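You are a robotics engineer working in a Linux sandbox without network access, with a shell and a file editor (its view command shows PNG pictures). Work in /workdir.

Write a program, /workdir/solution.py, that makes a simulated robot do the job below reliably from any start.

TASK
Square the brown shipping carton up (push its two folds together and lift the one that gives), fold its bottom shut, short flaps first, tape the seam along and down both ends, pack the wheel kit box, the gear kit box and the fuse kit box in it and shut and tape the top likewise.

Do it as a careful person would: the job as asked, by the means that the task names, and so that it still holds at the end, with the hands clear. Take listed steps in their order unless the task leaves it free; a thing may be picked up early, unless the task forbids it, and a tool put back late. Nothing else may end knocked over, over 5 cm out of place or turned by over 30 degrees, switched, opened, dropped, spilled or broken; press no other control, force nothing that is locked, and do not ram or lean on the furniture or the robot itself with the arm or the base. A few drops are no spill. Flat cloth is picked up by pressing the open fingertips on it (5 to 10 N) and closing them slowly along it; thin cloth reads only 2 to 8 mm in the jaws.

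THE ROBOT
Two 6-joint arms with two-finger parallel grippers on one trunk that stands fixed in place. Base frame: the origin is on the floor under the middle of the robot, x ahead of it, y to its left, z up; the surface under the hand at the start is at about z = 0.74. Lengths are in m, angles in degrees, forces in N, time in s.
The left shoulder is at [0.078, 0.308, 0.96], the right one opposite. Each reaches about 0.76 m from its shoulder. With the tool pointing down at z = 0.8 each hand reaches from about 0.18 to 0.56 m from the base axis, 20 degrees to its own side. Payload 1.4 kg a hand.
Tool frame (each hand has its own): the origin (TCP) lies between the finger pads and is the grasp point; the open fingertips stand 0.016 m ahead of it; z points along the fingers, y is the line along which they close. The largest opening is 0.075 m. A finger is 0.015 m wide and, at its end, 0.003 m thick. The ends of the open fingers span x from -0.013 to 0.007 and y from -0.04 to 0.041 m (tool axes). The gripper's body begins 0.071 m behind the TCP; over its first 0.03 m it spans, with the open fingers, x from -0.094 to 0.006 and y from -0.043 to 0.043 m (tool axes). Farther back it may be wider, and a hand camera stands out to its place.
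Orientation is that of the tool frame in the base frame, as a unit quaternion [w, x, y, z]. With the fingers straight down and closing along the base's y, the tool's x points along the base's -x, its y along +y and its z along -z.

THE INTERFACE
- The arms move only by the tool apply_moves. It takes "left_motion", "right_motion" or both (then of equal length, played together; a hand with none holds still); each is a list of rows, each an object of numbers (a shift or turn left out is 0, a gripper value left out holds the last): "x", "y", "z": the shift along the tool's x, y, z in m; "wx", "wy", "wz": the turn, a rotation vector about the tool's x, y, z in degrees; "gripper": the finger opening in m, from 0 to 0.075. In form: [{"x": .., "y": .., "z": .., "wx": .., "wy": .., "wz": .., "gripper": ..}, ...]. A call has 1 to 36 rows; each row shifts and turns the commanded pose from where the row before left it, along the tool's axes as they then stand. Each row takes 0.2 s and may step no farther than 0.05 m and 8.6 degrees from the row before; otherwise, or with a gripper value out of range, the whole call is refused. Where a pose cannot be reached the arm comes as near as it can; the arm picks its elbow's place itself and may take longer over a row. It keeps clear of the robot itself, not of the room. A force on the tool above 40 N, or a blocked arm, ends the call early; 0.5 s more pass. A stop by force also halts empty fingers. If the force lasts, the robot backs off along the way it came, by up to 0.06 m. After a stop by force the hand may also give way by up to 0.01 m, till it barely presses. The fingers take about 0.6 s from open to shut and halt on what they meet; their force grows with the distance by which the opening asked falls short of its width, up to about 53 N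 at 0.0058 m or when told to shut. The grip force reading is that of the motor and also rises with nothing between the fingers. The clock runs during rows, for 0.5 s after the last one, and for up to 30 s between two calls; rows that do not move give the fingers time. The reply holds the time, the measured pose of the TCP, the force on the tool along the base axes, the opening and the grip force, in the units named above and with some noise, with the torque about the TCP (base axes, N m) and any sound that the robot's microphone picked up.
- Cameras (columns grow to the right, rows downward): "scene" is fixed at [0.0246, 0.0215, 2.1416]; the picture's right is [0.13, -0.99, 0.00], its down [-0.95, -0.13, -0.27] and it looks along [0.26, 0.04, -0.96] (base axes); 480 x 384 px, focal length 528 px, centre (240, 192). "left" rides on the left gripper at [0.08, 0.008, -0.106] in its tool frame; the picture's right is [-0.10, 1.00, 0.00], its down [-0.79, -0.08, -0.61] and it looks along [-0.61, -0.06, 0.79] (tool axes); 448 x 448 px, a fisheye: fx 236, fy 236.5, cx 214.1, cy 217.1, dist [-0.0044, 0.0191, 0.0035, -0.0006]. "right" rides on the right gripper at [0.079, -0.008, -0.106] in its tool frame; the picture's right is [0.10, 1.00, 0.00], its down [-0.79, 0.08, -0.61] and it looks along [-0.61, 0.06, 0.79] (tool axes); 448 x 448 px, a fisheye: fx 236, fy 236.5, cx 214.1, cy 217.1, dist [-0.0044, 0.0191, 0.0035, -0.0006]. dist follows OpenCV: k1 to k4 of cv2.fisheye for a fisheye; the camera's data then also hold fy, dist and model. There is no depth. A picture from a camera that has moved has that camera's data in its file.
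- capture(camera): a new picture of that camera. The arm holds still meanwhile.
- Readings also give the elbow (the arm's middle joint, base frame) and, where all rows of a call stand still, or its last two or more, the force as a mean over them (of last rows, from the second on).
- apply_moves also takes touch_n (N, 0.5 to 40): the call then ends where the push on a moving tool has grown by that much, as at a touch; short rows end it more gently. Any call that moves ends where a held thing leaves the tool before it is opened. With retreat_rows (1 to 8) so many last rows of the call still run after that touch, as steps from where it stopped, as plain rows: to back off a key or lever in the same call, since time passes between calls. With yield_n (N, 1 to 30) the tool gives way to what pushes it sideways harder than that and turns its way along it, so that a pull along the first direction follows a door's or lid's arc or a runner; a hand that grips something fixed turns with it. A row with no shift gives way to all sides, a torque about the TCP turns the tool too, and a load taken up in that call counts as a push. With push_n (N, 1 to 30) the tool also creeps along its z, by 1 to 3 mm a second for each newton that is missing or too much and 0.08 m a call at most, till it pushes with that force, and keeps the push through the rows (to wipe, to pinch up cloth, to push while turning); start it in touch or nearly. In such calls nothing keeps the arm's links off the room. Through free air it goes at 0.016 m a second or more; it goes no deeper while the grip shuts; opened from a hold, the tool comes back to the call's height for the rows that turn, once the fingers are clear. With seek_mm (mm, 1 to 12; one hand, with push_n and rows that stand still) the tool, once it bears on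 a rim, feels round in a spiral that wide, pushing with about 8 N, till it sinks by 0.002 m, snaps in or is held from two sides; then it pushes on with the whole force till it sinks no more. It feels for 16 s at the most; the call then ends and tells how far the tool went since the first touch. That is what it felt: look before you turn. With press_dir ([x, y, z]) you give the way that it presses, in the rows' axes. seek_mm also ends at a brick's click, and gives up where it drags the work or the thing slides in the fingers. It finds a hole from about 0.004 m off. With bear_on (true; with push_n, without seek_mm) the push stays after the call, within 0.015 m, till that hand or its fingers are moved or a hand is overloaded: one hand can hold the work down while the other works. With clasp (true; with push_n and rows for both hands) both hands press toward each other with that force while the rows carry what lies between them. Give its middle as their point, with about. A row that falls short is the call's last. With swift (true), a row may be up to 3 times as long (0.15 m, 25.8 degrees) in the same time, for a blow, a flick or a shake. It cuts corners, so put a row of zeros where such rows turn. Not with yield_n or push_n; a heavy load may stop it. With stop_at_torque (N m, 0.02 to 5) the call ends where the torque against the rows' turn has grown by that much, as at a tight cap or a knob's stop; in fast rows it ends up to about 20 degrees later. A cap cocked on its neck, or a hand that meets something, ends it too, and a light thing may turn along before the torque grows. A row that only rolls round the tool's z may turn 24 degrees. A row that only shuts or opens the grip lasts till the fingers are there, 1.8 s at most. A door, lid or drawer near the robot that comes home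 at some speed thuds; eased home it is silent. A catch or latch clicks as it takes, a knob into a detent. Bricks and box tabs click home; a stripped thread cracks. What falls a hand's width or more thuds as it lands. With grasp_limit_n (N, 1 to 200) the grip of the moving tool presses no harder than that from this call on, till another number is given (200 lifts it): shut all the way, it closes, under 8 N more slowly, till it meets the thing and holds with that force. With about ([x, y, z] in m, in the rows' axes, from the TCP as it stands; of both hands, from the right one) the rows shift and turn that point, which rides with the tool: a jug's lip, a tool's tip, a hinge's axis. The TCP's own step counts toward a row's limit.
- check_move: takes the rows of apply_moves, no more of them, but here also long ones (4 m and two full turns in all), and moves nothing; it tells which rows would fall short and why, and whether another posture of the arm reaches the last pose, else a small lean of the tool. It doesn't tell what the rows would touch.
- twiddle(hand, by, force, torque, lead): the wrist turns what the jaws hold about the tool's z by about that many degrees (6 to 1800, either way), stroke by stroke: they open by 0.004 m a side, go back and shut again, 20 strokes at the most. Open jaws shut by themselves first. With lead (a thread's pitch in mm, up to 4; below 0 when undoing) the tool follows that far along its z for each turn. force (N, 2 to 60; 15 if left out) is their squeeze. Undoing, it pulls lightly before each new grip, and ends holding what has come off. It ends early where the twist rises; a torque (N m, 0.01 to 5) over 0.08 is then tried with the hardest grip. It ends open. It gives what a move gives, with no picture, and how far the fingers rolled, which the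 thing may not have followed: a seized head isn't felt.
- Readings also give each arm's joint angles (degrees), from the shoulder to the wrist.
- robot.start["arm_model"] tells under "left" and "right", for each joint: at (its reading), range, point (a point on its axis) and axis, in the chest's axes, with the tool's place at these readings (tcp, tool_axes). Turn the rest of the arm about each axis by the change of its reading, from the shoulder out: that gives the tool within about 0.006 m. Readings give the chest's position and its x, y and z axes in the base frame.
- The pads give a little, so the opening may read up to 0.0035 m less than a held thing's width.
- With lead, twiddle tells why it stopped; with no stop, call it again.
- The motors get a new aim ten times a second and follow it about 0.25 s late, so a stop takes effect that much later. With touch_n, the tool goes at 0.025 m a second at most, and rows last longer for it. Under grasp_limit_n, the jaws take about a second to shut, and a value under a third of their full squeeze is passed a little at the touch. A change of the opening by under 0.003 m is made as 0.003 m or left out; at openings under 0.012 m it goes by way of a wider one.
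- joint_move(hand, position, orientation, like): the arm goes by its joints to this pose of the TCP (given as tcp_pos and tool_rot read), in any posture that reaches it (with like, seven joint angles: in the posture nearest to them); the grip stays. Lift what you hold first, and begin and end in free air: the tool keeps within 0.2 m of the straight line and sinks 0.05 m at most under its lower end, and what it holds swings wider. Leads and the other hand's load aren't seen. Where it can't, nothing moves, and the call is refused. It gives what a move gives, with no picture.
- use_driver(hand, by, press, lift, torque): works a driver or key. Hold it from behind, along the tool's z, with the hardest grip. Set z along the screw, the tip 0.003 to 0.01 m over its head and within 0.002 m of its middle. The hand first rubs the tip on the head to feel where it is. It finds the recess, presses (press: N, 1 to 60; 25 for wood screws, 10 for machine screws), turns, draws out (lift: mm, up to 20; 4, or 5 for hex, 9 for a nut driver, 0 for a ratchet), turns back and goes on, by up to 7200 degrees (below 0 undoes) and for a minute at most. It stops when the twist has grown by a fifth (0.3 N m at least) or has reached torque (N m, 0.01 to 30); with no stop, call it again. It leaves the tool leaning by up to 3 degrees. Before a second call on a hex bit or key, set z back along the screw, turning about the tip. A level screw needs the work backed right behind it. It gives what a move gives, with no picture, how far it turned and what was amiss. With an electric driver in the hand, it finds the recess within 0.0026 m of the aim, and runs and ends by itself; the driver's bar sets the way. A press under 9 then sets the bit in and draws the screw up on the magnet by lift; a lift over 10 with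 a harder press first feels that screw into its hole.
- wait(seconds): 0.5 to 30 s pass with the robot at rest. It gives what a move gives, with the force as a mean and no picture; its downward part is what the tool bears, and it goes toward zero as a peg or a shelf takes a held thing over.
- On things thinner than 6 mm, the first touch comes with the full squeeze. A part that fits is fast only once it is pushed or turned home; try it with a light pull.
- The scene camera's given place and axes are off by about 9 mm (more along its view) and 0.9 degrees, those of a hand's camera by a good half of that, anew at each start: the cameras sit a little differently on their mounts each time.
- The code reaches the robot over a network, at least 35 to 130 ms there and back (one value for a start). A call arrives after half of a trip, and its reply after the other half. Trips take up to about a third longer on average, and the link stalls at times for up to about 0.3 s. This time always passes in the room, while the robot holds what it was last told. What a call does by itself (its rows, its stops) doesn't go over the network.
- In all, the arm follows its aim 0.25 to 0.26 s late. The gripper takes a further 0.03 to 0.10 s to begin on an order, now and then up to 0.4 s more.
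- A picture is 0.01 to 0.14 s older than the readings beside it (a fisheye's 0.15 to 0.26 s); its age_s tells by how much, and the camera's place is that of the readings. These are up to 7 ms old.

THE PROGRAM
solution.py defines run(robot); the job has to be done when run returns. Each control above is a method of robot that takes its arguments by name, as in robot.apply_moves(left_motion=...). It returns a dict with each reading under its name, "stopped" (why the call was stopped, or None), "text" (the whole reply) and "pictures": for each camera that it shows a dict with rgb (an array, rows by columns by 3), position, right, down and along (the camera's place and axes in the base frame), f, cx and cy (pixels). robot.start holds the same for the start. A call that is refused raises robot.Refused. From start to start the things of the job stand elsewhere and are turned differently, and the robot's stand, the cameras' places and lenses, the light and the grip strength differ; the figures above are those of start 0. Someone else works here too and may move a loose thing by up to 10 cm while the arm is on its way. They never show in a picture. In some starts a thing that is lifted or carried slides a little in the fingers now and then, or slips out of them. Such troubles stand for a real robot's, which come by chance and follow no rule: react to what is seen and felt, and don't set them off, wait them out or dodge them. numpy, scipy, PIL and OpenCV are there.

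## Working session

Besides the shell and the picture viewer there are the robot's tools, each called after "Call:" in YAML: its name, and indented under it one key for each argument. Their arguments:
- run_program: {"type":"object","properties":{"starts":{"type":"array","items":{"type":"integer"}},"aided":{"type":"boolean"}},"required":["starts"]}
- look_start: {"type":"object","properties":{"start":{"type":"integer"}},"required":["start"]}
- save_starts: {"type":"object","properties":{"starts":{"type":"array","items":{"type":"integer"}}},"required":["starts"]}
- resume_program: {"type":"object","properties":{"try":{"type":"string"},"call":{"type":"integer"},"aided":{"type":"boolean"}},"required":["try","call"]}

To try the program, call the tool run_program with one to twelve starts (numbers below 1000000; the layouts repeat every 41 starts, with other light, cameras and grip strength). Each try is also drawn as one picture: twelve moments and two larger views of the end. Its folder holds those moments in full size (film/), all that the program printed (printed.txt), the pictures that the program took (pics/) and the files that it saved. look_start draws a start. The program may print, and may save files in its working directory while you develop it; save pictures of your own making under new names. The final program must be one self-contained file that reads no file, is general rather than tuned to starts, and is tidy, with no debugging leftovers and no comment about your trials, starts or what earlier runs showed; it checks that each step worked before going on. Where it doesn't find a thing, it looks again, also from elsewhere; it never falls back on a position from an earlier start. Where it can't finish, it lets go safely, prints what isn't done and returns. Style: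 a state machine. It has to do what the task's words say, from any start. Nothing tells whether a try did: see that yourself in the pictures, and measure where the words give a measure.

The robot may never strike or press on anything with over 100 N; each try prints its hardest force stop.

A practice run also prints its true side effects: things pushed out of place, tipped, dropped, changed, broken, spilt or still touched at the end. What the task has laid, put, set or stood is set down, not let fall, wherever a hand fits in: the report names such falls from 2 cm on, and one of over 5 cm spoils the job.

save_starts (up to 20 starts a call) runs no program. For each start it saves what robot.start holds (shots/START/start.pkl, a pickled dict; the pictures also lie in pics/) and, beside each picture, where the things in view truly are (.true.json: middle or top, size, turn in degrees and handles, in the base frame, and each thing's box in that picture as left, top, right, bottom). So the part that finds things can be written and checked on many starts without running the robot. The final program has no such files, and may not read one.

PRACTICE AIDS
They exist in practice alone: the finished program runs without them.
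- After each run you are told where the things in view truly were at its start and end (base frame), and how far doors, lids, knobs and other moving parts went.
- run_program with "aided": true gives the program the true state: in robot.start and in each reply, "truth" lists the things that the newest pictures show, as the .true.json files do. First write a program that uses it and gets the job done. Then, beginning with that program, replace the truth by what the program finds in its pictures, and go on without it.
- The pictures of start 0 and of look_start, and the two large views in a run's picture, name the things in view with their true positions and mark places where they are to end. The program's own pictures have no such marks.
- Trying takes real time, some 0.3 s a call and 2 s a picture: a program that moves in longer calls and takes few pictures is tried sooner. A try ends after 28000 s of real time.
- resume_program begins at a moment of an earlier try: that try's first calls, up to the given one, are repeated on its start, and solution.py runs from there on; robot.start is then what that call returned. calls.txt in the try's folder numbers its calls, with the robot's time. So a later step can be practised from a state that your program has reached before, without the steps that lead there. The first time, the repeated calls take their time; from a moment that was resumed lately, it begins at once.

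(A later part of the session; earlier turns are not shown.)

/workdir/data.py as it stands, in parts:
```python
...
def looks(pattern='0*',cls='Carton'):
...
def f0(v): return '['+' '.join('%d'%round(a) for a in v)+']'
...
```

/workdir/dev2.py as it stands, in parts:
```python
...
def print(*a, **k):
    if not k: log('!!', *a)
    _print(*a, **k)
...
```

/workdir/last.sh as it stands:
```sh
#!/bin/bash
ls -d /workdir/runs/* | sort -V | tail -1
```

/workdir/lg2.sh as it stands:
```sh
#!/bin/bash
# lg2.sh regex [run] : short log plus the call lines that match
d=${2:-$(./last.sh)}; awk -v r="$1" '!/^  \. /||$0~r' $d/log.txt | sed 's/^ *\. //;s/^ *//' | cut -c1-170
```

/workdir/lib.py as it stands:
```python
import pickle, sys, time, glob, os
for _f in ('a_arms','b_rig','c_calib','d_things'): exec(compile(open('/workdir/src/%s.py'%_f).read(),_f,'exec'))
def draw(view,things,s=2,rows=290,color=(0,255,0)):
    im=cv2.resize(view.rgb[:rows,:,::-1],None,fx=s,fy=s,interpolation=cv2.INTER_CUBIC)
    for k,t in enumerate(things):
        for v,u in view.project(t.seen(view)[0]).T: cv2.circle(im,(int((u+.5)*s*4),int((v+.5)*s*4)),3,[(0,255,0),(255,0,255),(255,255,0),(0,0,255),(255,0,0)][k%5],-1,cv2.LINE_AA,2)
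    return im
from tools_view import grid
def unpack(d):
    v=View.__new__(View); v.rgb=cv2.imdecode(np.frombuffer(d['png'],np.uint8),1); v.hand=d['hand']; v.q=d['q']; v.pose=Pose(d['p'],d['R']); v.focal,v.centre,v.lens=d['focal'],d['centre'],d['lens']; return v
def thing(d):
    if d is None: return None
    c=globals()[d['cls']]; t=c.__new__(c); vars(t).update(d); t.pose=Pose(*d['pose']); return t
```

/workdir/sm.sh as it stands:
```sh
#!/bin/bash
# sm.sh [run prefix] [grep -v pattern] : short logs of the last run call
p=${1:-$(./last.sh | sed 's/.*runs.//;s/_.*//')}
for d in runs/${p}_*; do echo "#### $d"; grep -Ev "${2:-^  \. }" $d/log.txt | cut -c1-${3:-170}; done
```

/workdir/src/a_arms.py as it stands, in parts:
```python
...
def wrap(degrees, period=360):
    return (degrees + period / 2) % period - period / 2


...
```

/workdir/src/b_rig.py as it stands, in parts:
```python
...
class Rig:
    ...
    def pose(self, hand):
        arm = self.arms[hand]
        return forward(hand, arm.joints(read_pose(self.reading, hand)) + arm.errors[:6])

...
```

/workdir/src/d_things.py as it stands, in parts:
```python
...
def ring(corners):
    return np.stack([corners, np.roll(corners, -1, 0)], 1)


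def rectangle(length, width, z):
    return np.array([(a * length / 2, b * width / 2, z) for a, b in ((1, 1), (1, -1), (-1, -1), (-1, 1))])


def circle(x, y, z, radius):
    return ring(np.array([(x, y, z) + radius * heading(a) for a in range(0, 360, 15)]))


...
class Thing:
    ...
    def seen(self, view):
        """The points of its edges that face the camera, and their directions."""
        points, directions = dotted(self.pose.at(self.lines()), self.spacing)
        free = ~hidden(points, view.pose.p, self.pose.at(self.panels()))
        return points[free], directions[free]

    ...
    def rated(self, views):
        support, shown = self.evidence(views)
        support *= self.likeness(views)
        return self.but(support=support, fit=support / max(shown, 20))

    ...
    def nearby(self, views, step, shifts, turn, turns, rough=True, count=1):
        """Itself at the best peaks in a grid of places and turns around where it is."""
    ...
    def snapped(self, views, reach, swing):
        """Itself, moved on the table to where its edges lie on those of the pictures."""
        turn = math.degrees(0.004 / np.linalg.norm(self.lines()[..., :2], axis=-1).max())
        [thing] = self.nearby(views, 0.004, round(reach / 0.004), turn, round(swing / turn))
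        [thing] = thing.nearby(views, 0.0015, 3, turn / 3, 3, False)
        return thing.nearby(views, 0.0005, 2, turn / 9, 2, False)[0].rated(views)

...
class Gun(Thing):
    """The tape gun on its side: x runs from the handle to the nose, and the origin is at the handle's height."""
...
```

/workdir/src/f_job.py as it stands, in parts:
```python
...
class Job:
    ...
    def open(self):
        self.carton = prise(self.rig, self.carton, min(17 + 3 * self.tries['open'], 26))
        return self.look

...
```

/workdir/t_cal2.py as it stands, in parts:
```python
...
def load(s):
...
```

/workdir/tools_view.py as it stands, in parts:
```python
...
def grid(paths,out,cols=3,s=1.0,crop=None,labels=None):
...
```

```bash
cd /workdir; ./sm.sh 061
```

```text
#### runs/061_start51
== survey #0 t0
  f car [0.531 -0.164 0.742] y101 t0 sp2 -- e[-4 -8] -1 fit0.29
  f tap [0.520 -0.438 0.765] y6 e[-8 -2] -3 fit0.31
  f whe [0.475 0.285 0.744] y-90 e[4 -12] -1 fit0.21
  f gea [0.567 0.285 0.744] y-90 e[2 -11] 1 fit0.36
  f fus [0.387 0.285 0.744] y-90 e[6 -6] -0 fit0.22
  gauge [-0.001 -0.001 -0.004] -1.0
  r car [0.526 -0.174 0.742] y100 t0 sp2 -- e[0 2] -1 fit0.35
== lay #27 t60
  r car [0.409 -0.131 0.743] y93 t0 sp2 -- e[1 2] 0 fit0.46
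== lay #33 t74
  r car [0.402 -0.127 0.743] y91 t0 sp2 -- e[0 2] -0 fit0.47
== open #39 t86
  r car [0.406 0.016 0.742] y85 t0 sp2 -- e[-9 -121] 0 fit0.13
  r car [0.406 0.016 0.742] y85 t0 sp2 -- e[-9 -121] 0 fit0.13
  r car [0.406 0.016 0.742] y85 t0 sp2 -- e[-13 -144] 0 fit0.22
  r car [0.406 0.016 0.742] y85 t0 sp2 -- e[-9 -121] 0 fit0.04
  r car [0.406 0.016 0.742] y85 t0 sp2 -- e[-9 -121] 0 fit0.04
  r car [0.406 0.016 0.742] y85 t0 sp2 -- e[-1 -4] -0 fit0.36
== lay #51 t120
  r car [0.397 -0.117 0.742] y89 t0 sp2 -- e[0 2] 0 fit0.47
== open #57 t141
  r car [0.402 -0.083 0.791] y89 t0 sp43 -- e[2 2] 0 s-1 f[0 0 0 0] fit0.42
== square #66 t168
  r car [0.402 -0.017 0.815] y89 t0 sp91 -- e[2 2] 0 s0 f[0 0 0 0] fit0.38
== tumble #76 t198
  r car [0.375 -0.051 0.862] y91 t1 sp88 -- e[0 1] -1 s1 f[2 1 2 3] fit0.40
== fold_short #85 t220
  r car [0.374 -0.050 0.862] y90 t1 sp88 [1 0 51 0]- e[-1 1] -1 s1 f[1 1 -5 4] fit0.40
== fold_short #100 t244
  r car [0.374 -0.052 0.862] y90 t1 sp87 [52 0 51 0]- e[-1 1] -1 s1 f[2 1 -5 4] fit0.42
== fold_short #114 t268
  r car [0.374 -0.052 0.862] y90 t1 sp88 [98 0 98 0]- e[-1 2] -0 s1 f[-1 0 0 5] fit0.44
== fold_long #121 t294
  r car [0.439 -0.147 0.862] y129 t1 sp87 [98 0 98 0]- e[2 4] 0 s-0 f[-2 -1 1 2] fit0.47
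== fold_long #128 t316
  r car [0.438 -0.148 0.862] y128 t1 sp87 [98 0 98 52]- e[1 1] 0 s-0 f[-1 -1 3 1] fit0.46
== fold_long #143 t344
  r car [0.433 -0.151 0.862] y132 t1 sp88 [98 52 98 52]- e[1 1] -1 s-0 f[3 2 8 2] fit0.51
== fold_long #158 t372
== tape #158 t372
  r tap [0.511 -0.447 0.765] y5 e[-2 6] -0 fit0.46
  c tap [0.511 -0.447 0.765] y5 e[-5 3] 2 fit0.28
!! tape: the tape gun is no longer where it was
== recover #165 t388
  r car [0.433 -0.150 0.862] y132 t1 sp88 [98 53 98 53]- e[2 2] -0 s-0 f[6 -5 10 2] fit0.48
== fold_long #170 t397
== tape #170 t397
  r tap [0.511 -0.447 0.765] y5 e[-2 6] -0 fit0.45
  c tap [0.511 -0.447 0.765] y5 e[-5 3] 2 fit0.27
!! tape: the tape gun is no longer where it was
== recover #177 t414
  r car [0.432 -0.150 0.862] y132 t1 sp88 [98 53 98 53]- e[2 2] -0 s-0 f[7 -4 12 2] fit0.49
== fold_long #182 t423
== tape #182 t423
  r tap [0.511 -0.447 0.765] y5 e[-3 6] -0 fit0.45
  c tap [0.511 -0.447 0.765] y5 e[-5 2] 2 fit0.28
!! tape: the tape gun is no longer where it was
== recover #189 t439
  r car [0.432 -0.150 0.862] y132 t1 sp88 [98 53 98 53]- e[2 2] -0 s-0 f[6 -5 13 2] fit0.48
== fold_long #194 t449
== tape #194 t449
  r tap [0.511 -0.447 0.765] y5 e[-2 6] -0 fit0.45
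  c tap [0.511 -0.447 0.765] y5 e[-5 3] 2 fit0.28
  c tap [0.444 -0.386 0.765] y40 e[6 2] 1 fit0.24
!! tape: the tape gun is no longer where it was
== recover #212 t485
  r car [0.432 -0.150 0.862] y132 t1 sp88 [98 53 98 53]- e[3 1] -0 s-0 f[7 -4 15 2] fit0.49
== fold_long #217 t497
== tape #217 t497
  r tap [0.444 -0.386 0.765] y40 e[-1 4] -0 fit0.48
  c tap [0.444 -0.386 0.765] y40 e[-1 -1] -0 fit0.24
!! tape: the tape gun is no longer where it was
== recover #224 t516
  r car [0.432 -0.150 0.862] y132 t1 sp88 [98 53 98 53]- e[2 2] 0 s-0 f[7 -4 17 2] fit0.49
== fold_long #229 t529
== tape #229 t529
  r tap [0.444 -0.386 0.765] y40 e[-1 4] -0 fit0.47
  c tap [0.444 -0.386 0.765] y40 e[5 4] -0 fit0.24
!! tape: the tape gun is no longer where it was
== recover #236 t548
  r car [0.431 -0.151 0.862] y132 t1 sp88 [98 53 98 53]- e[2 2] -0 s-0 f[7 -4 18 2] fit0.49
== fold_long #241 t560
== give_up #241 t560
== recover #241 t560
!! Not done: shutting and taping its bottom, packing the wheel kit box, packing the gear kit box, packing the fuse kit box, shutting and taping its top, putting the tape 
== end #241 t560
#### runs/061_start60
== survey #0 t0
  f car [0.528 -0.304 0.742] y80 t0 sp2 -- e[1 13] 2 fit0.37
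  f tap [0.663 -0.596 0.765] y2 e[5 19] 3 fit0.31
  f whe [0.575 0.135 0.744] y-90 e[-14 14] 1 fit0.26
  f gea [0.667 0.135 0.744] y-90 e[-101 -715] -86 fit0.20
  f fus [0.487 0.135 0.744] y-90 e[-11 12] 1 fit0.14
  gauge [-0.008 -0.004 -0.004] 1.8
  r car [0.528 -0.291 0.742] y82 t0 sp2 -- e[-1 1] -0 fit0.45
== lay #27 t61
  r car [0.456 -0.253 0.743] y90 t0 sp2 -- e[0 -2] -0 fit0.46
== lay #33 t74
  r car [0.442 -0.250 0.743] y91 t0 sp2 -- e[1 -1] -0 fit0.46
== open #39 t87
  r car [0.446 -0.224 0.743] y90 t0 sp2 -- e[-67 46] 1 fit0.10
  r car [0.446 -0.224 0.743] y90 t0 sp2 -- e[-67 46] 1 fit0.10
  r car [0.446 -0.224 0.743] y90 t0 sp2 -- e[-2 0] 0 fit0.47
== lay #48 t112
  r car [0.442 -0.244 0.743] y89 t0 sp2 -- e[1 -2] -0 fit0.45
== open #54 t128
  r car [0.443 -0.216 0.792] y88 t0 sp44 -- e[1 -1] -0 s-0 f[0 0 0 0] fit0.45
== square #63 t155
  r car [0.444 -0.153 0.815] y88 t0 sp91 -- e[1 -1] 0 s-0 f[0 0 0 0] fit0.45
== tumble #73 t184
  r car [0.448 -0.073 0.862] y92 t1 sp85 -- e[1 -3] -1 s2 f[0 0 -1 4] fit0.30
== fold_short #82 t207
  r car [0.447 -0.073 0.862] y91 t1 sp87 [1 -2 54 0]- e[2 -2] -1 s1 f[1 0 1 4] fit0.34
== fold_short #97 t231
  r car [0.447 -0.077 0.862] y91 t1 sp88 [57 -2 54 0]- e[1 -1] -1 s1 f[-7 0 0 4] fit0.28
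== fold_short #111 t255
  r car [0.447 -0.077 0.862] y91 t1 sp88 [99 -2 98 0]- e[0 -2] -1 s1 f[0 -2 0 4] fit0.29
== fold_long #118 t282
  r car [0.459 -0.145 0.862] y129 t1 sp87 [98 -2 98 0]- e[3 0] 0 s1 f[-3 -4 1 1] fit0.37
== fold_long #125 t303
  r car [0.455 -0.147 0.862] y128 t1 sp87 [98 -2 98 52]- e[0 -2] 0 s2 f[-2 -1 2 3] fit0.43
== fold_long #140 t331
  r car [0.449 -0.151 0.862] y132 t1 sp87 [98 52 97 52]- e[0 -1] -0 s2 f[1 -9 6 3] fit0.41
== fold_long #154 t357
== tape #154 t357
  r tap ?[0.664 -0.574 0.765] y1 fit0.31
  f tap ?[0.664 -0.576 0.765] y4 fit0.32
  c tap ?[0.664 -0.576 0.765] y4 fit0.32
  c tap [0.673 -0.579 0.765] y4 e[-22 -5] -2 fit0.36
  c tap [0.549 -0.504 0.765] y34 e[-14 -8] 2 fit0.10
!! tape: the tape gun is no longer where it was
== recover #172 t396
  r car [0.450 -0.150 0.862] y132 t1 sp87 [98 53 97 53]- e[2 0] -0 s1 f[3 -10 9 3] fit0.39
== fold_long #178 t413
== tape #178 t413
  r tap [0.549 -0.504 0.765] y34 e[-3 2] 0 fit0.49
  c tap [0.549 -0.504 0.765] y34 e[3 0] 1 fit0.26
!! tape: the tape gun is no longer where it was
== recover #185 t432
  r car [0.450 -0.150 0.862] y132 t1 sp87 [98 53 97 53]- e[2 0] 0 s1 f[5 -10 12 3] fit0.40
== fold_long #191 t448
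  r car [0.458 -0.144 0.862] y128 t1 sp88 [98 53 97 53]- e[3 0] 1 s0 f[7 -6 14 2] fit0.37
== fold_long #198 t468
== tape #198 t468
  r tap [0.549 -0.504 0.765] y34 e[-3 1] 0 fit0.48
  c tap [0.549 -0.504 0.765] y34 e[3 0] 1 fit0.26
!! tape: the tape gun is no longer where it was
== recover #205 t487
  r car [0.458 -0.144 0.862] y129 t1 sp88 [98 53 97 53]- e[4 1] 1 s0 f[8 -5 15 2] fit0.41
== fold_long #211 t504
== tape #211 t504
  r tap [0.549 -0.504 0.765] y34 e[-2 1] 0 fit0.50
  c tap [0.549 -0.504 0.765] y34 e[-1 -2] 1 fit0.27
!! tape: the tape gun is no longer where it was
== recover #218 t523
  r car [0.459 -0.144 0.862] y129 t1 sp88 [98 53 97 53]- e[4 1] 0 s0 f[8 -5 17 2] fit0.41
== fold_long #224 t540
== tape #224 t540
  r tap [0.549 -0.504 0.765] y34 e[-3 1] 1 fit0.49
  c tap [0.549 -0.504 0.765] y34 e[-2 -2] -0 fit0.27
!! tape: the tape gun is no longer where it was
== recover #231 t559
  r car [0.458 -0.144 0.862] y129 t1 sp88 [98 53 97 53]- e[4 1] 0 s-0 f[8 -5 18 2] fit0.40
== fold_long #237 t576
== tape #237 t576
   >> #239 stopped in row 14 (left hand): the arm was blocked (hand on something outside); the commanded pose is now the measured one
!! tape: stopped in row 14 (left hand): the arm was blocked (hand on something outside); the commanded pose is now the measured one
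== recover #239 t586
  r car [0.458 -0.143 0.862] y130 t1 sp87 [98 53 97 53]- e[3 0] 0 s1 f[9 -7 19 3] fit0.41
== fold_long #244 t591
== give_up #244 t591
== recover #244 t591
!! Not done: shutting and taping its bottom, packing the wheel kit box, packing the gear kit box, packing the fuse kit box, shutting and taping its top, putting the tape 
== end #244 t591
```

```bash
cd /workdir; ./lg2.sh 'prise' runs/061_start51 | sed -n '/== open #39/,/== square/p' | cut -c1-150; ./lg2.sh 'prise' runs/061_start60 | sed -n '/== open #39/,/== square/p' | cut -c1-150
```

```text
== open #39 t86
#40 prise:9 l p[0.392 0.082 0.781] e[-7 7 -5] er[2 1 -1] F[0 0 3] ff[0 0 0] g0
#40 prise:9 r p[0.397 -0.325 0.784] e[-7 1 -2] er[0 2 1] F[0 0 2] ff[0 0 0] g0
#41 prise:10 l p[0.395 0.066 0.738] e[-5 -9 2] er[0 1 -1] F[-3 16 4] ff[0 17 4] g0
#41 prise:10 r p[0.398 -0.319 0.735] e[-5 -14 -1] er[-4 1 0] F[-1 -23 7] ff[0 -20 3] g0
#42 prise:12 l p[0.389 0.034 0.756] e[-10 -41 20] er[-7 0 -5] F[0 0 1] ff[0 13 4] g0
#42 prise:12 r p[0.400 -0.225 0.780] e[-4 74 7] er[14 1 4] F[0 1 -4] ff[0 -16 -2] g0
#43 prise:13 l p[0.398 0.063 0.749] e[-1 -12 13] er[-3 -1 -2] F[-1 -3 10] ff[0 0 4] g0
#43 prise:13 r p[0.404 -0.111 0.875] e[2 18 11] er[3 -1 1] F[-5 -2 0] ff[0 -3 -2] g0
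#44 prise:14 l p[0.399 0.064 0.749] e[0 -19 13] er[-5 0 -2] F[1 -5 2] ff[0 0 4] g0
#44 prise:14 r p[0.407 -0.316 0.807] e[3 -1 3] er[0 -1 0] F[1 1 3] ff[0 0 -2] g0
#45 prise:15 l p[0.402 0.141 0.773] e[3 3 -3] er[1 0 1] F[-1 -1 -4] ff[0 0 0] g0
#45 prise:15 r p[0.410 -0.317 0.891] e[6 -2 -1] er[-1 -1 0] F[0 0 -3] ff[0 0 0] g0
r car [0.406 0.016 0.742] y85 t0 sp2 -- e[-9 -121] 0 fit0.13
r car [0.406 0.016 0.742] y85 t0 sp2 -- e[-9 -121] 0 fit0.13
r car [0.406 0.016 0.742] y85 t0 sp2 -- e[-13 -144] 0 fit0.22
r car [0.406 0.016 0.742] y85 t0 sp2 -- e[-9 -121] 0 fit0.04
r car [0.406 0.016 0.742] y85 t0 sp2 -- e[-9 -121] 0 fit0.04
r car [0.406 0.016 0.742] y85 t0 sp2 -- e[-1 -4] -0 fit0.36
== lay #51 t120
r car [0.397 -0.117 0.742] y89 t0 sp2 -- e[0 2] 0 fit0.47
== open #57 t141
#58 prise:9 l p[0.396 0.092 0.783] e[-5 6 -3] er[2 1 -1] F[1 1 2] ff[0 0 0] g0
#58 prise:9 r p[0.385 -0.317 0.783] e[-8 -1 -3] er[0 2 1] F[0 0 2] ff[0 0 0] g0
#59 prise:10 l p[0.397 0.093 0.732] e[-5 7 -4] er[2 1 0] F[-4 25 2] ff[0 20 4] g0
#59 prise:10 r p[0.388 -0.298 0.735] e[-5 -3 -1] er[-2 1 0] F[-2 -25 3] ff[-1 -23 3] g0
#60 prise:12 l p[0.397 0.088 0.734] e[-5 3 -2] er[1 1 0] F[2 15 4] ff[0 15 4] g0
#60 prise:12 r p[0.394 -0.285 0.778] e[0 4 5] er[-1 0 0] F[-2 -15 -1] ff[0 -18 -2] g0
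#61 prise:13 l p[0.399 0.086 0.738] e[-3 0 2] er[-1 1 0] F[-6 0 8] ff[0 0 4] g0
#61 prise:13 r p[0.400 -0.107 0.873] e[3 11 9] er[2 -1 1] F[-6 -4 1] ff[0 -3 -2] g0
#62 prise:14 l p[0.400 0.086 0.738] e[-2 -7 2] er[-3 0 -1] F[4 -4 1] ff[0 0 4] g0
#62 prise:14 r p[0.395 -0.304 0.805] e[2 0 2] er[0 -1 0] F[0 1 3] ff[0 0 -2] g0
#63 prise:15 l p[0.411 0.151 0.775] e[8 2 -1] er[1 -1 1] F[-1 0 -3] ff[0 0 0] g0
#63 prise:15 r p[0.399 -0.306 0.891] e[6 -2 -1] er[-1 -1 0] F[0 1 -3] ff[0 0 0] g0
r car [0.402 -0.083 0.791] y89 t0 sp43 -- e[2 2] 0 s-1 f[0 0 0 0] fit0.42
== square #66 t168
== open #39 t87
#40 prise:9 l p[0.434 -0.042 0.774] e[-7 9 -12] er[2 1 -1] F[6 -3 -3] ff[0 0 0] g0
#40 prise:9 r p[0.439 -0.452 0.785] e[-5 1 -1] er[0 1 0] F[-6 3 -1] ff[0 0 0] g0
#41 prise:10 l p[0.433 -0.051 0.734] e[-7 0 -2] er[2 1 0] F[-4 21 2] ff[0 17 4] g0
#41 prise:10 r p[0.448 -0.444 0.738] e[4 -13 2] er[-3 -1 0] F[0 -23 9] ff[0 -20 3] g0
#42 prise:12 l p[0.431 -0.052 0.733] e[-9 -1 -3] er[1 1 0] F[0 10 6] ff[0 13 4] g0
#42 prise:12 r p[0.448 -0.431 0.776] e[4 -6 3] er[-3 0 0] F[0 -14 -1] ff[0 -16 -2] g0
#43 prise:13 l p[0.436 -0.038 0.735] e[-5 12 -1] er[1 4 1] F[-1 6 11] ff[0 0 4] g0
#43 prise:13 r p[0.526 -0.347 0.913] e[83 -92 49] er[-17 -20 -7] F[7 -20 9] ff[0 -3 -2] g0
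#44 prise:14 l p[0.437 -0.039 0.737] e[-3 4 1] er[0 2 0] F[3 0 6] ff[0 0 4] g0
#44 prise:14 r p[0.448 -0.443 0.809] e[4 -3 6] er[-1 -1 0] F[-6 4 0] ff[0 0 -2] g0
#45 prise:15 l p[0.443 0.014 0.773] e[4 2 -3] er[1 0 1] F[6 -2 -1] ff[0 0 0] g0
#45 prise:15 r p[0.449 -0.444 0.887] e[4 -3 -5] er[-1 -1 0] F[1 0 -3] ff[0 0 0] g0
r car [0.446 -0.224 0.743] y90 t0 sp2 -- e[-67 46] 1 fit0.10
r car [0.446 -0.224 0.743] y90 t0 sp2 -- e[-67 46] 1 fit0.10
r car [0.446 -0.224 0.743] y90 t0 sp2 -- e[-2 0] 0 fit0.47
== lay #48 t112
r car [0.442 -0.244 0.743] y89 t0 sp2 -- e[1 -2] -0 fit0.45
== open #54 t128
#55 prise:9 l p[0.441 -0.039 0.775] e[-6 7 -11] er[2 1 -1] F[3 -1 1] ff[0 0 0] g0
#55 prise:9 r p[0.434 -0.447 0.786] e[-4 0 0] er[0 1 0] F[-5 2 0] ff[0 0 0] g0
#56 prise:10 l p[0.441 -0.045 0.732] e[-6 1 -4] er[2 1 0] F[-2 24 2] ff[0 20 4] g0
#56 prise:10 r p[0.441 -0.439 0.738] e[2 -13 2] er[-4 0 0] F[-2 -26 10] ff[0 -23 3] g0
#57 prise:12 l p[0.439 -0.047 0.732] e[-9 -1 -4] er[2 1 0] F[0 13 6] ff[0 15 4] g0
#57 prise:12 r p[0.443 -0.424 0.777] e[4 -4 4] er[-3 0 0] F[-2 -16 0] ff[0 -18 -2] g0
#58 prise:13 l p[0.442 -0.048 0.735] e[-5 -2 -1] er[-1 1 -1] F[0 0 7] ff[0 0 4] g0
#58 prise:13 r p[0.444 -0.240 0.869] e[2 9 6] er[2 -1 1] F[3 -2 2] ff[0 -3 -2] g0
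#59 prise:14 l p[0.444 -0.048 0.737] e[-4 -10 1] er[-3 1 -1] F[3 -4 2] ff[0 0 4] g0
#59 prise:14 r p[0.443 -0.439 0.809] e[4 -3 6] er[0 -1 0] F[-6 2 0] ff[0 0 -2] g0
#60 prise:15 l p[0.455 0.018 0.773] e[7 0 -3] er[0 -1 1] F[6 -3 -2] ff[0 0 0] g0
#60 prise:15 r p[0.445 -0.439 0.889] e[6 -4 -3] er[-1 -1 0] F[1 0 -3] ff[0 0 0] g0
r car [0.443 -0.216 0.792] y88 t0 sp44 -- e[1 -1] -0 s-0 f[0 0 0 0] fit0.45
== square #63 t155
```

```bash
cd /workdir; cat data.py show.py; cat tools_view.py | head -30
```

```text
"""all carton looks with truth"""
exec(open('/workdir/lib.py').read())
def looks(pattern='0*',cls='Carton'):
    out=[]
    for f in sorted(glob.glob('/workdir/runs/%s/looks.pkl'%pattern)):
        last=None
        for l in pickle.load(open(f,'rb')):
            if l['prior']['cls']!=cls or not l['true']: continue
            t=thing(l['true'])
            if l['how']=='refined' and l['views']: out.append(dict(name='%s#%d'%(f.split('/')[-2].replace('_start','s'),l['n']),packed=l['views'],prior=thing(l['prior']),true=t,last=last,seen=thing(l['seen'])))
            last=t
    return out
def views(l): return [unpack(v) for v in l['packed']]
def level(t):
    R=rot(Z,t.yaw-90)@rot(Y,90*t.turns)@Carton().pose.R
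    return t.but(pose=Pose(t.pose.p,R)).rested() if t.spread>10 else t.but(pose=Pose([*t.pose.p[:2],TABLE+0.0065],R))
def f0(v): return '['+' '.join('%d'%round(a) for a in v)+']'
def tell(t): return 'y%.0f t%d sp%.0f '%(t.yaw,t.turns,t.spread)+''.join(f0(f) if np.abs(f).max()>4 else '-' for f in t.flaps)
exec(open('/workdir/data.py').read())
L=looks()
ims=[];lab=[]
for k in map(int,sys.argv[1].split(',')):
    l=L[k]; t=level(l['true'])
    for v in views(l): ims.append(draw(v,[t] if len(sys.argv)<3 else [],s=1.6 if len(sys.argv)<3 else 1.6)); lab.append('%d %s'%(k,v.hand))
grid(ims,'/workdir/v/a.png',2,labels=lab)
import sys, cv2, numpy as np
def up(path, out, s=3, crop=None):
    im=cv2.imread(path)
    if crop: im=im[crop[1]:crop[3],crop[0]:crop[2]]
    cv2.imwrite(out, cv2.resize(im,None,fx=s,fy=s,interpolation=cv2.INTER_CUBIC))
def grid(paths,out,cols=3,s=1.0,crop=None,labels=None):
    ims=[]
    for i,p in enumerate(paths):
        im=cv2.imread(p) if isinstance(p,str) else p
        if crop: im=im[crop[1]:crop[3],crop[0]:crop[2]]
        im=cv2.resize(im,None,fx=s,fy=s,interpolation=cv2.INTER_CUBIC if s>1 else cv2.INTER_AREA)
        l=labels[i] if labels else (p[-22:] if isinstance(p,str) else str(i))
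        cv2.putText(im,str(l),(3,14),0,0.45,(0,0,0),3);cv2.putText(im,str(l),(3,14),0,0.45,(0,255,255),1)
        ims.append(im)
    h=max(i.shape[0] for i in ims); w=max(i.shape[1] for i in ims)
    rows=(len(ims)+cols-1)//cols
    G=np.zeros((rows*h,cols*w,3),np.uint8)
    for i,im in enumerate(ims):
        r,c=divmod(i,cols); G[r*h:r*h+im.shape[0],c*w:c*w+im.shape[1]]=im
    cv2.imwrite(out,G)
```

```bash
cd /workdir; export OMP_NUM_THREADS=1; cat lib.py | head -30; cat > t_hov.py <<'E'
exec(open('/workdir/data.py').read())
L=[]
for f in sorted(glob.glob('/workdir/runs/0[56]*/looks.pkl')):
    for l in pickle.load(open(f,'rb')):
        if l['prior']['cls']=='Gun' and l['how']=='checked' and l['true'] and l['views']: L.append((f.split('/')[-2],l))
ims=[];lab=[]
for k,(n,l) in enumerate(L):
    t,s=thing(l['true']),thing(l['seen']); print(k,n,l['n'],len(l['views']),'%.2f'%s.fit,f0(1000*(s.pose.p-t.pose.p)), '%.0f'%t.yaw)
for k in map(int,sys.argv[1].split(',')):
    n,l=L[k]; v=unpack(l['views'][0]); ims.append(draw(v,[thing(l['true'])],s=1.3)); lab.append(k)
grid(ims,'/workdir/v/a.png',2,labels=lab)
E
python3 t_hov.py 3,7,10,11
```

```text
import pickle, sys, time, glob, os
for _f in ('a_arms','b_rig','c_calib','d_things'): exec(compile(open('/workdir/src/%s.py'%_f).read(),_f,'exec'))
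def draw(view,things,s=2,rows=290,color=(0,255,0)):
    im=cv2.resize(view.rgb[:rows,:,::-1],None,fx=s,fy=s,interpolation=cv2.INTER_CUBIC)
    for k,t in enumerate(things):
        for v,u in view.project(t.seen(view)[0]).T: cv2.circle(im,(int((u+.5)*s*4),int((v+.5)*s*4)),3,[(0,255,0),(255,0,255),(255,255,0),(0,0,255),(255,0,0)][k%5],-1,cv2.LINE_AA,2)
    return im
from tools_view import grid
def unpack(d):
    v=View.__new__(View); v.rgb=cv2.imdecode(np.frombuffer(d['png'],np.uint8),1); v.hand=d['hand']; v.q=d['q']; v.pose=Pose(d['p'],d['R']); v.focal,v.centre,v.lens=d['focal'],d['centre'],d['lens']; return v
def thing(d):
    if d is None: return None
    c=globals()[d['cls']]; t=c.__new__(c); vars(t).update(d); t.pose=Pose(*d['pose']); return t
0 059_start10 189 1 0.37 [-1 1 0] 5
1 059_start10 200 1 0.32 [4 0 0] 40
2 059_start10 236 1 0.44 [0 -2 0] 43
3 061_start51 165 1 0.28 [-5 3 0] 5
4 061_start51 177 1 0.27 [-5 3 0] 5
5 061_start51 189 1 0.28 [-5 2 0] 5
6 061_start51 201 1 0.28 [-5 3 0] 5
7 061_start51 212 1 0.24 [6 2 0] 40
8 061_start51 224 1 0.24 [-1 -1 0] 40
9 061_start51 236 1 0.24 [5 4 0] 40
10 061_start60 161 1 0.36 [-22 -5 0] 4
11 061_start60 172 1 0.10 [-14 -8 0] 34
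12 061_start60 185 1 0.26 [3 0 0] 34
13 061_start60 205 1 0.26 [3 0 0] 34
14 061_start60 218 1 0.27 [-1 -2 0] 34
15 061_start60 231 1 0.27 [-2 -2 0] 34
```

View /workdir/v/a.png

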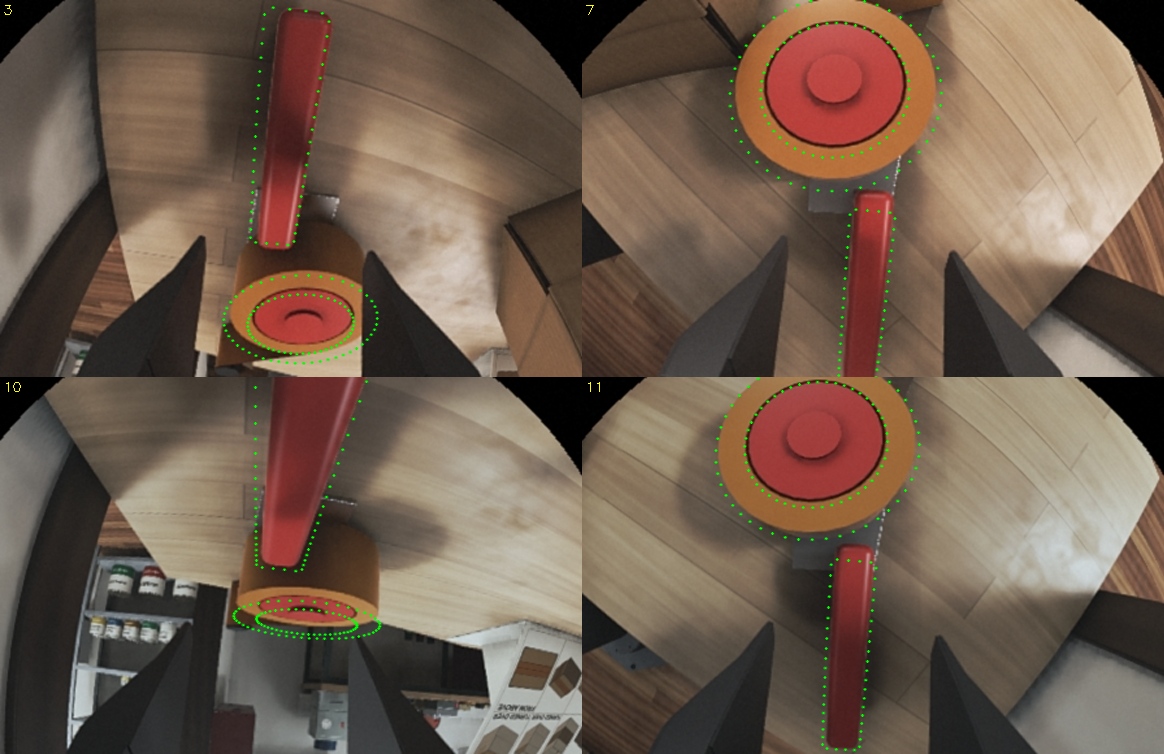

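```bash
cd /workdir; export OMP_NUM_THREADS=1; cat > t_gunfit.py <<'E'
exec(open('/workdir/data.py').read())
L=[];seen=set()
for f in sorted(glob.glob('/workdir/runs/0[456]*/looks.pkl')):
    for l in pickle.load(open(f,'rb')):
        if l['prior']['cls']=='Gun' and l['how'] in('checked','refined') and l['true'] and l['views']:
            t=thing(l['true']); key=(f.split('_start')[1],l['how'],round(t.yaw/3),len(l['views']))
            if key in seen: continue
            seen.add(key); L.append((f.split('/')[-2],l['how'],[unpack(v) for v in l['views']],t))
print(len(L))
P=dict(h0=-0.15,h1=-0.028,hw=0.025,hy=-0.017,hz=0.01,rx=0.036,ry=0.009,rz=0.024,r1=0.055,r2=0.038)
def lines(self):
    handle = ring(rectangle(P['h1']-P['h0'], P['hw'], P['hz'])) + ((P['h0']+P['h1'])/2, P['hy'], 0)
    return np.vstack([handle] + [circle(P['rx'],P['ry'],P['rz'], r) for r in (P['r1'],P['r2'])])
Gun.lines=lines
def show(G):
    for (n,h,V,t),g in zip(L,G): print(n,h[0],'%.2f'%g.fit,f0(1000*(g.pose.p-t.pose.p)@t.pose.R),'%.1f'%wrap(g.yaw-t.yaw),'%.0f'%t.yaw)
G=[t.snapped(V,0.012,4) for n,h,V,t in L]; show(G)
def score(G): return np.mean([g.nearby(V,0.001,2,0.5,1,False)[0].rated(V).fit for g,(n,h,V,t) in zip(G,L)])
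for it in range(3):
    for k in ('rz','r1','r2','hz','hw','h1','h0','rx','ry'):
        v0=P[k]; S=[]
        for d in (-0.004,-0.002,-0.001,0,0.001,0.002,0.004): P[k]=v0+d; S.append((score(G),v0+d))
        P[k]=max(S)[1]; G=[g.nearby(V,0.001,2,0.5,1,False)[0] for g,(n,h,V,t) in zip(G,L)]
    print({k:round(v,4) for k,v in P.items()},'%.3f'%max(S)[0]); G=[t.snapped(V,0.012,4) for n,h,V,t in L]
show(G)
E
time python3 t_gunfit.py
```

```text
19
053_start32 r 0.62 [2 0 0] -0.7 9
053_start32 r 0.55 [0 5 0] -0.8 23
055_start32 r 0.58 [2 1 0] -0.5 21
056_start6 r 0.64 [5 0 0] 0.2 1
056_start6 r 0.60 [3 0 0] -1.2 26
056_start7 r 0.55 [0 2 0] -0.7 3
056_start7 r 0.51 [1 3 0] -1.0 32
059_start10 r 0.61 [3 2 0] -0.8 5
059_start10 c 0.37 [-1 1 0] 1.2 5
059_start10 c 0.32 [3 -3 0] 1.3 40
059_start10 r 0.54 [0 1 0] -1.2 43
059_start10 c 0.44 [-1 -2 0] 1.0 43
061_start51 r 0.46 [-1 7 0] -0.3 5
061_start51 c 0.27 [-5 3 0] 1.8 5
061_start51 c 0.24 [6 -2 0] 0.5 40
061_start51 r 0.48 [3 4 0] -0.3 40
061_start60 c 0.26 [-5 -3 0] -0.8 4
061_start60 c 0.38 [3 -1 0] 1.0 34
061_start60 r 0.44 [-1 5 0] -2.8 34
{'h0': -0.152, 'h1': -0.024, 'hw': 0.021, 'hy': -0.017, 'hz': 0.014, 'rx': 0.037, 'ry': 0.01, 'rz': 0.02, 'r1': 0.054, 'r2': 0.037} 0.647
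{'h0': -0.152, 'h1': -0.023, 'hw': 0.02, 'hy': -0.017, 'hz': 0.012, 'rx': 0.037, 'ry': 0.01, 'rz': 0.02, 'r1': 0.054, 'r2': 0.037} 0.672
{'h0': -0.152, 'h1': -0.023, 'hw': 0.02, 'hy': -0.017, 'hz': 0.012, 'rx': 0.037, 'ry': 0.01, 'rz': 0.02, 'r1': 0.054, 'r2': 0.037} 0.675
053_start32 r 0.68 [3 -2 0] 0.2 9
053_start32 r 0.70 [1 2 0] -0.2 23
055_start32 r 0.69 [3 -2 0] 0.5 21
056_start6 r 0.60 [5 -2 0] 0.5 1
056_start6 r 0.60 [4 -2 0] -0.2 26
056_start7 r 0.67 [0 0 0] -0.3 3
056_start7 r 0.67 [1 1 0] -0.2 32
059_start10 r 0.67 [4 1 0] -0.2 5
059_start10 c 0.66 [1 -1 0] -0.8 5
059_start10 c 0.74 [2 -3 0] 0.5 40
059_start10 r 0.71 [0 -1 0] -0.3 43
059_start10 c 0.68 [2 -3 0] -0.7 43
061_start51 r 0.67 [-1 5 0] -0.2 5
061_start51 c 0.57 [-4 3 0] -0.2 5
061_start51 c 0.74 [3 -1 0] 0.0 40
061_start51 r 0.71 [3 2 0] 0.3 40
061_start60 c 0.62 [-14 -1 0] -1.3 4
061_start60 c 0.72 [3 0 0] 0.3 34
061_start60 r 0.73 [-1 1 0] 0.2 34
real	0m21.296s
user	0m20.693s
sys	0m0.374s
```

```bash
cd /workdir; ./lg2.sh 'hold_shut' runs/061_start60 | grep -E 'hold_shut|>>' | cut -c1-150;  ./lg2.sh 'hold_shut' runs/061_start51 | grep -E 'hold_shut|>>' | head -6| cut -c1-150
```

```text
#155 hold_shut:1 l p[0.413 -0.115 0.997] e[-7 5 -6] er[2 1 -2] F[0 -1 2] ff[0 0 0] g70
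#156 hold_shut:2 l p[0.421 -0.125 0.919] e[1 -5 2] er[-1 0 0] F[0 2 24] ff[0 0 16] g70
#179 hold_shut:1 l p[0.416 -0.115 0.997] e[-7 3 -6] er[2 1 -2] F[0 -1 2] ff[0 0 0] g70
#180 hold_shut:2 l p[0.422 -0.123 0.919] e[0 -5 2] er[-1 0 0] F[-2 1 23] ff[0 0 16] g69
#199 hold_shut:1 l p[0.426 -0.104 0.997] e[-7 5 -6] er[2 1 -2] F[1 0 1] ff[0 0 0] g70
#200 hold_shut:2 l p[0.435 -0.115 0.919] e[1 -6 2] er[-1 -1 0] F[0 1 23] ff[0 0 16] g69
#212 hold_shut:1 l p[0.427 -0.105 0.996] e[-8 4 -7] er[2 1 -2] F[1 -1 3] ff[0 0 0] g70
#213 hold_shut:2 l p[0.435 -0.114 0.919] e[0 -5 2] er[-1 0 0] F[-1 2 22] ff[0 0 16] g69
#225 hold_shut:1 l p[0.431 -0.110 0.999] e[-4 -1 -4] er[1 1 -1] F[1 0 3] ff[0 0 0] g70
#226 hold_shut:2 l p[0.435 -0.115 0.919] e[0 -6 2] er[-1 -1 0] F[-1 2 24] ff[0 0 16] g69
#238 hold_shut:1 l p[0.429 -0.109 0.996] e[-5 0 -7] er[1 1 -1] F[0 0 2] ff[0 0 0] g70
>> #239 stopped in row 14 (left hand): the arm was blocked (hand on something outside); the commanded pose is now the measured one
#239 hold_shut:2 l p[0.432 -0.110 0.916] e[-3 -1 -1] er[0 0 1] F[-1 1 4] ff[0 0 16] g70
#159 hold_shut:1 l p[0.398 -0.112 1.000] e[-8 5 -3] er[2 1 -3] F[2 -1 2] ff[0 0 0] g70
#160 hold_shut:2 l p[0.403 -0.114 0.915] e[-2 3 -2] er[1 0 0] F[-2 1 24] ff[0 0 16] g69
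#171 hold_shut:1 l p[0.398 -0.111 0.998] e[-8 4 -5] er[2 1 -2] F[0 -1 1] ff[0 0 0] g70
#172 hold_shut:2 l p[0.404 -0.113 0.915] e[-2 3 -2] er[1 0 0] F[-1 2 24] ff[0 0 16] g69
#183 hold_shut:1 l p[0.397 -0.111 0.999] e[-8 5 -4] er[2 1 -3] F[0 0 2] ff[0 0 0] g70
#184 hold_shut:2 l p[0.403 -0.112 0.915] e[-2 4 -2] er[1 0 0] F[-1 2 24] ff[0 0 16] g69
```

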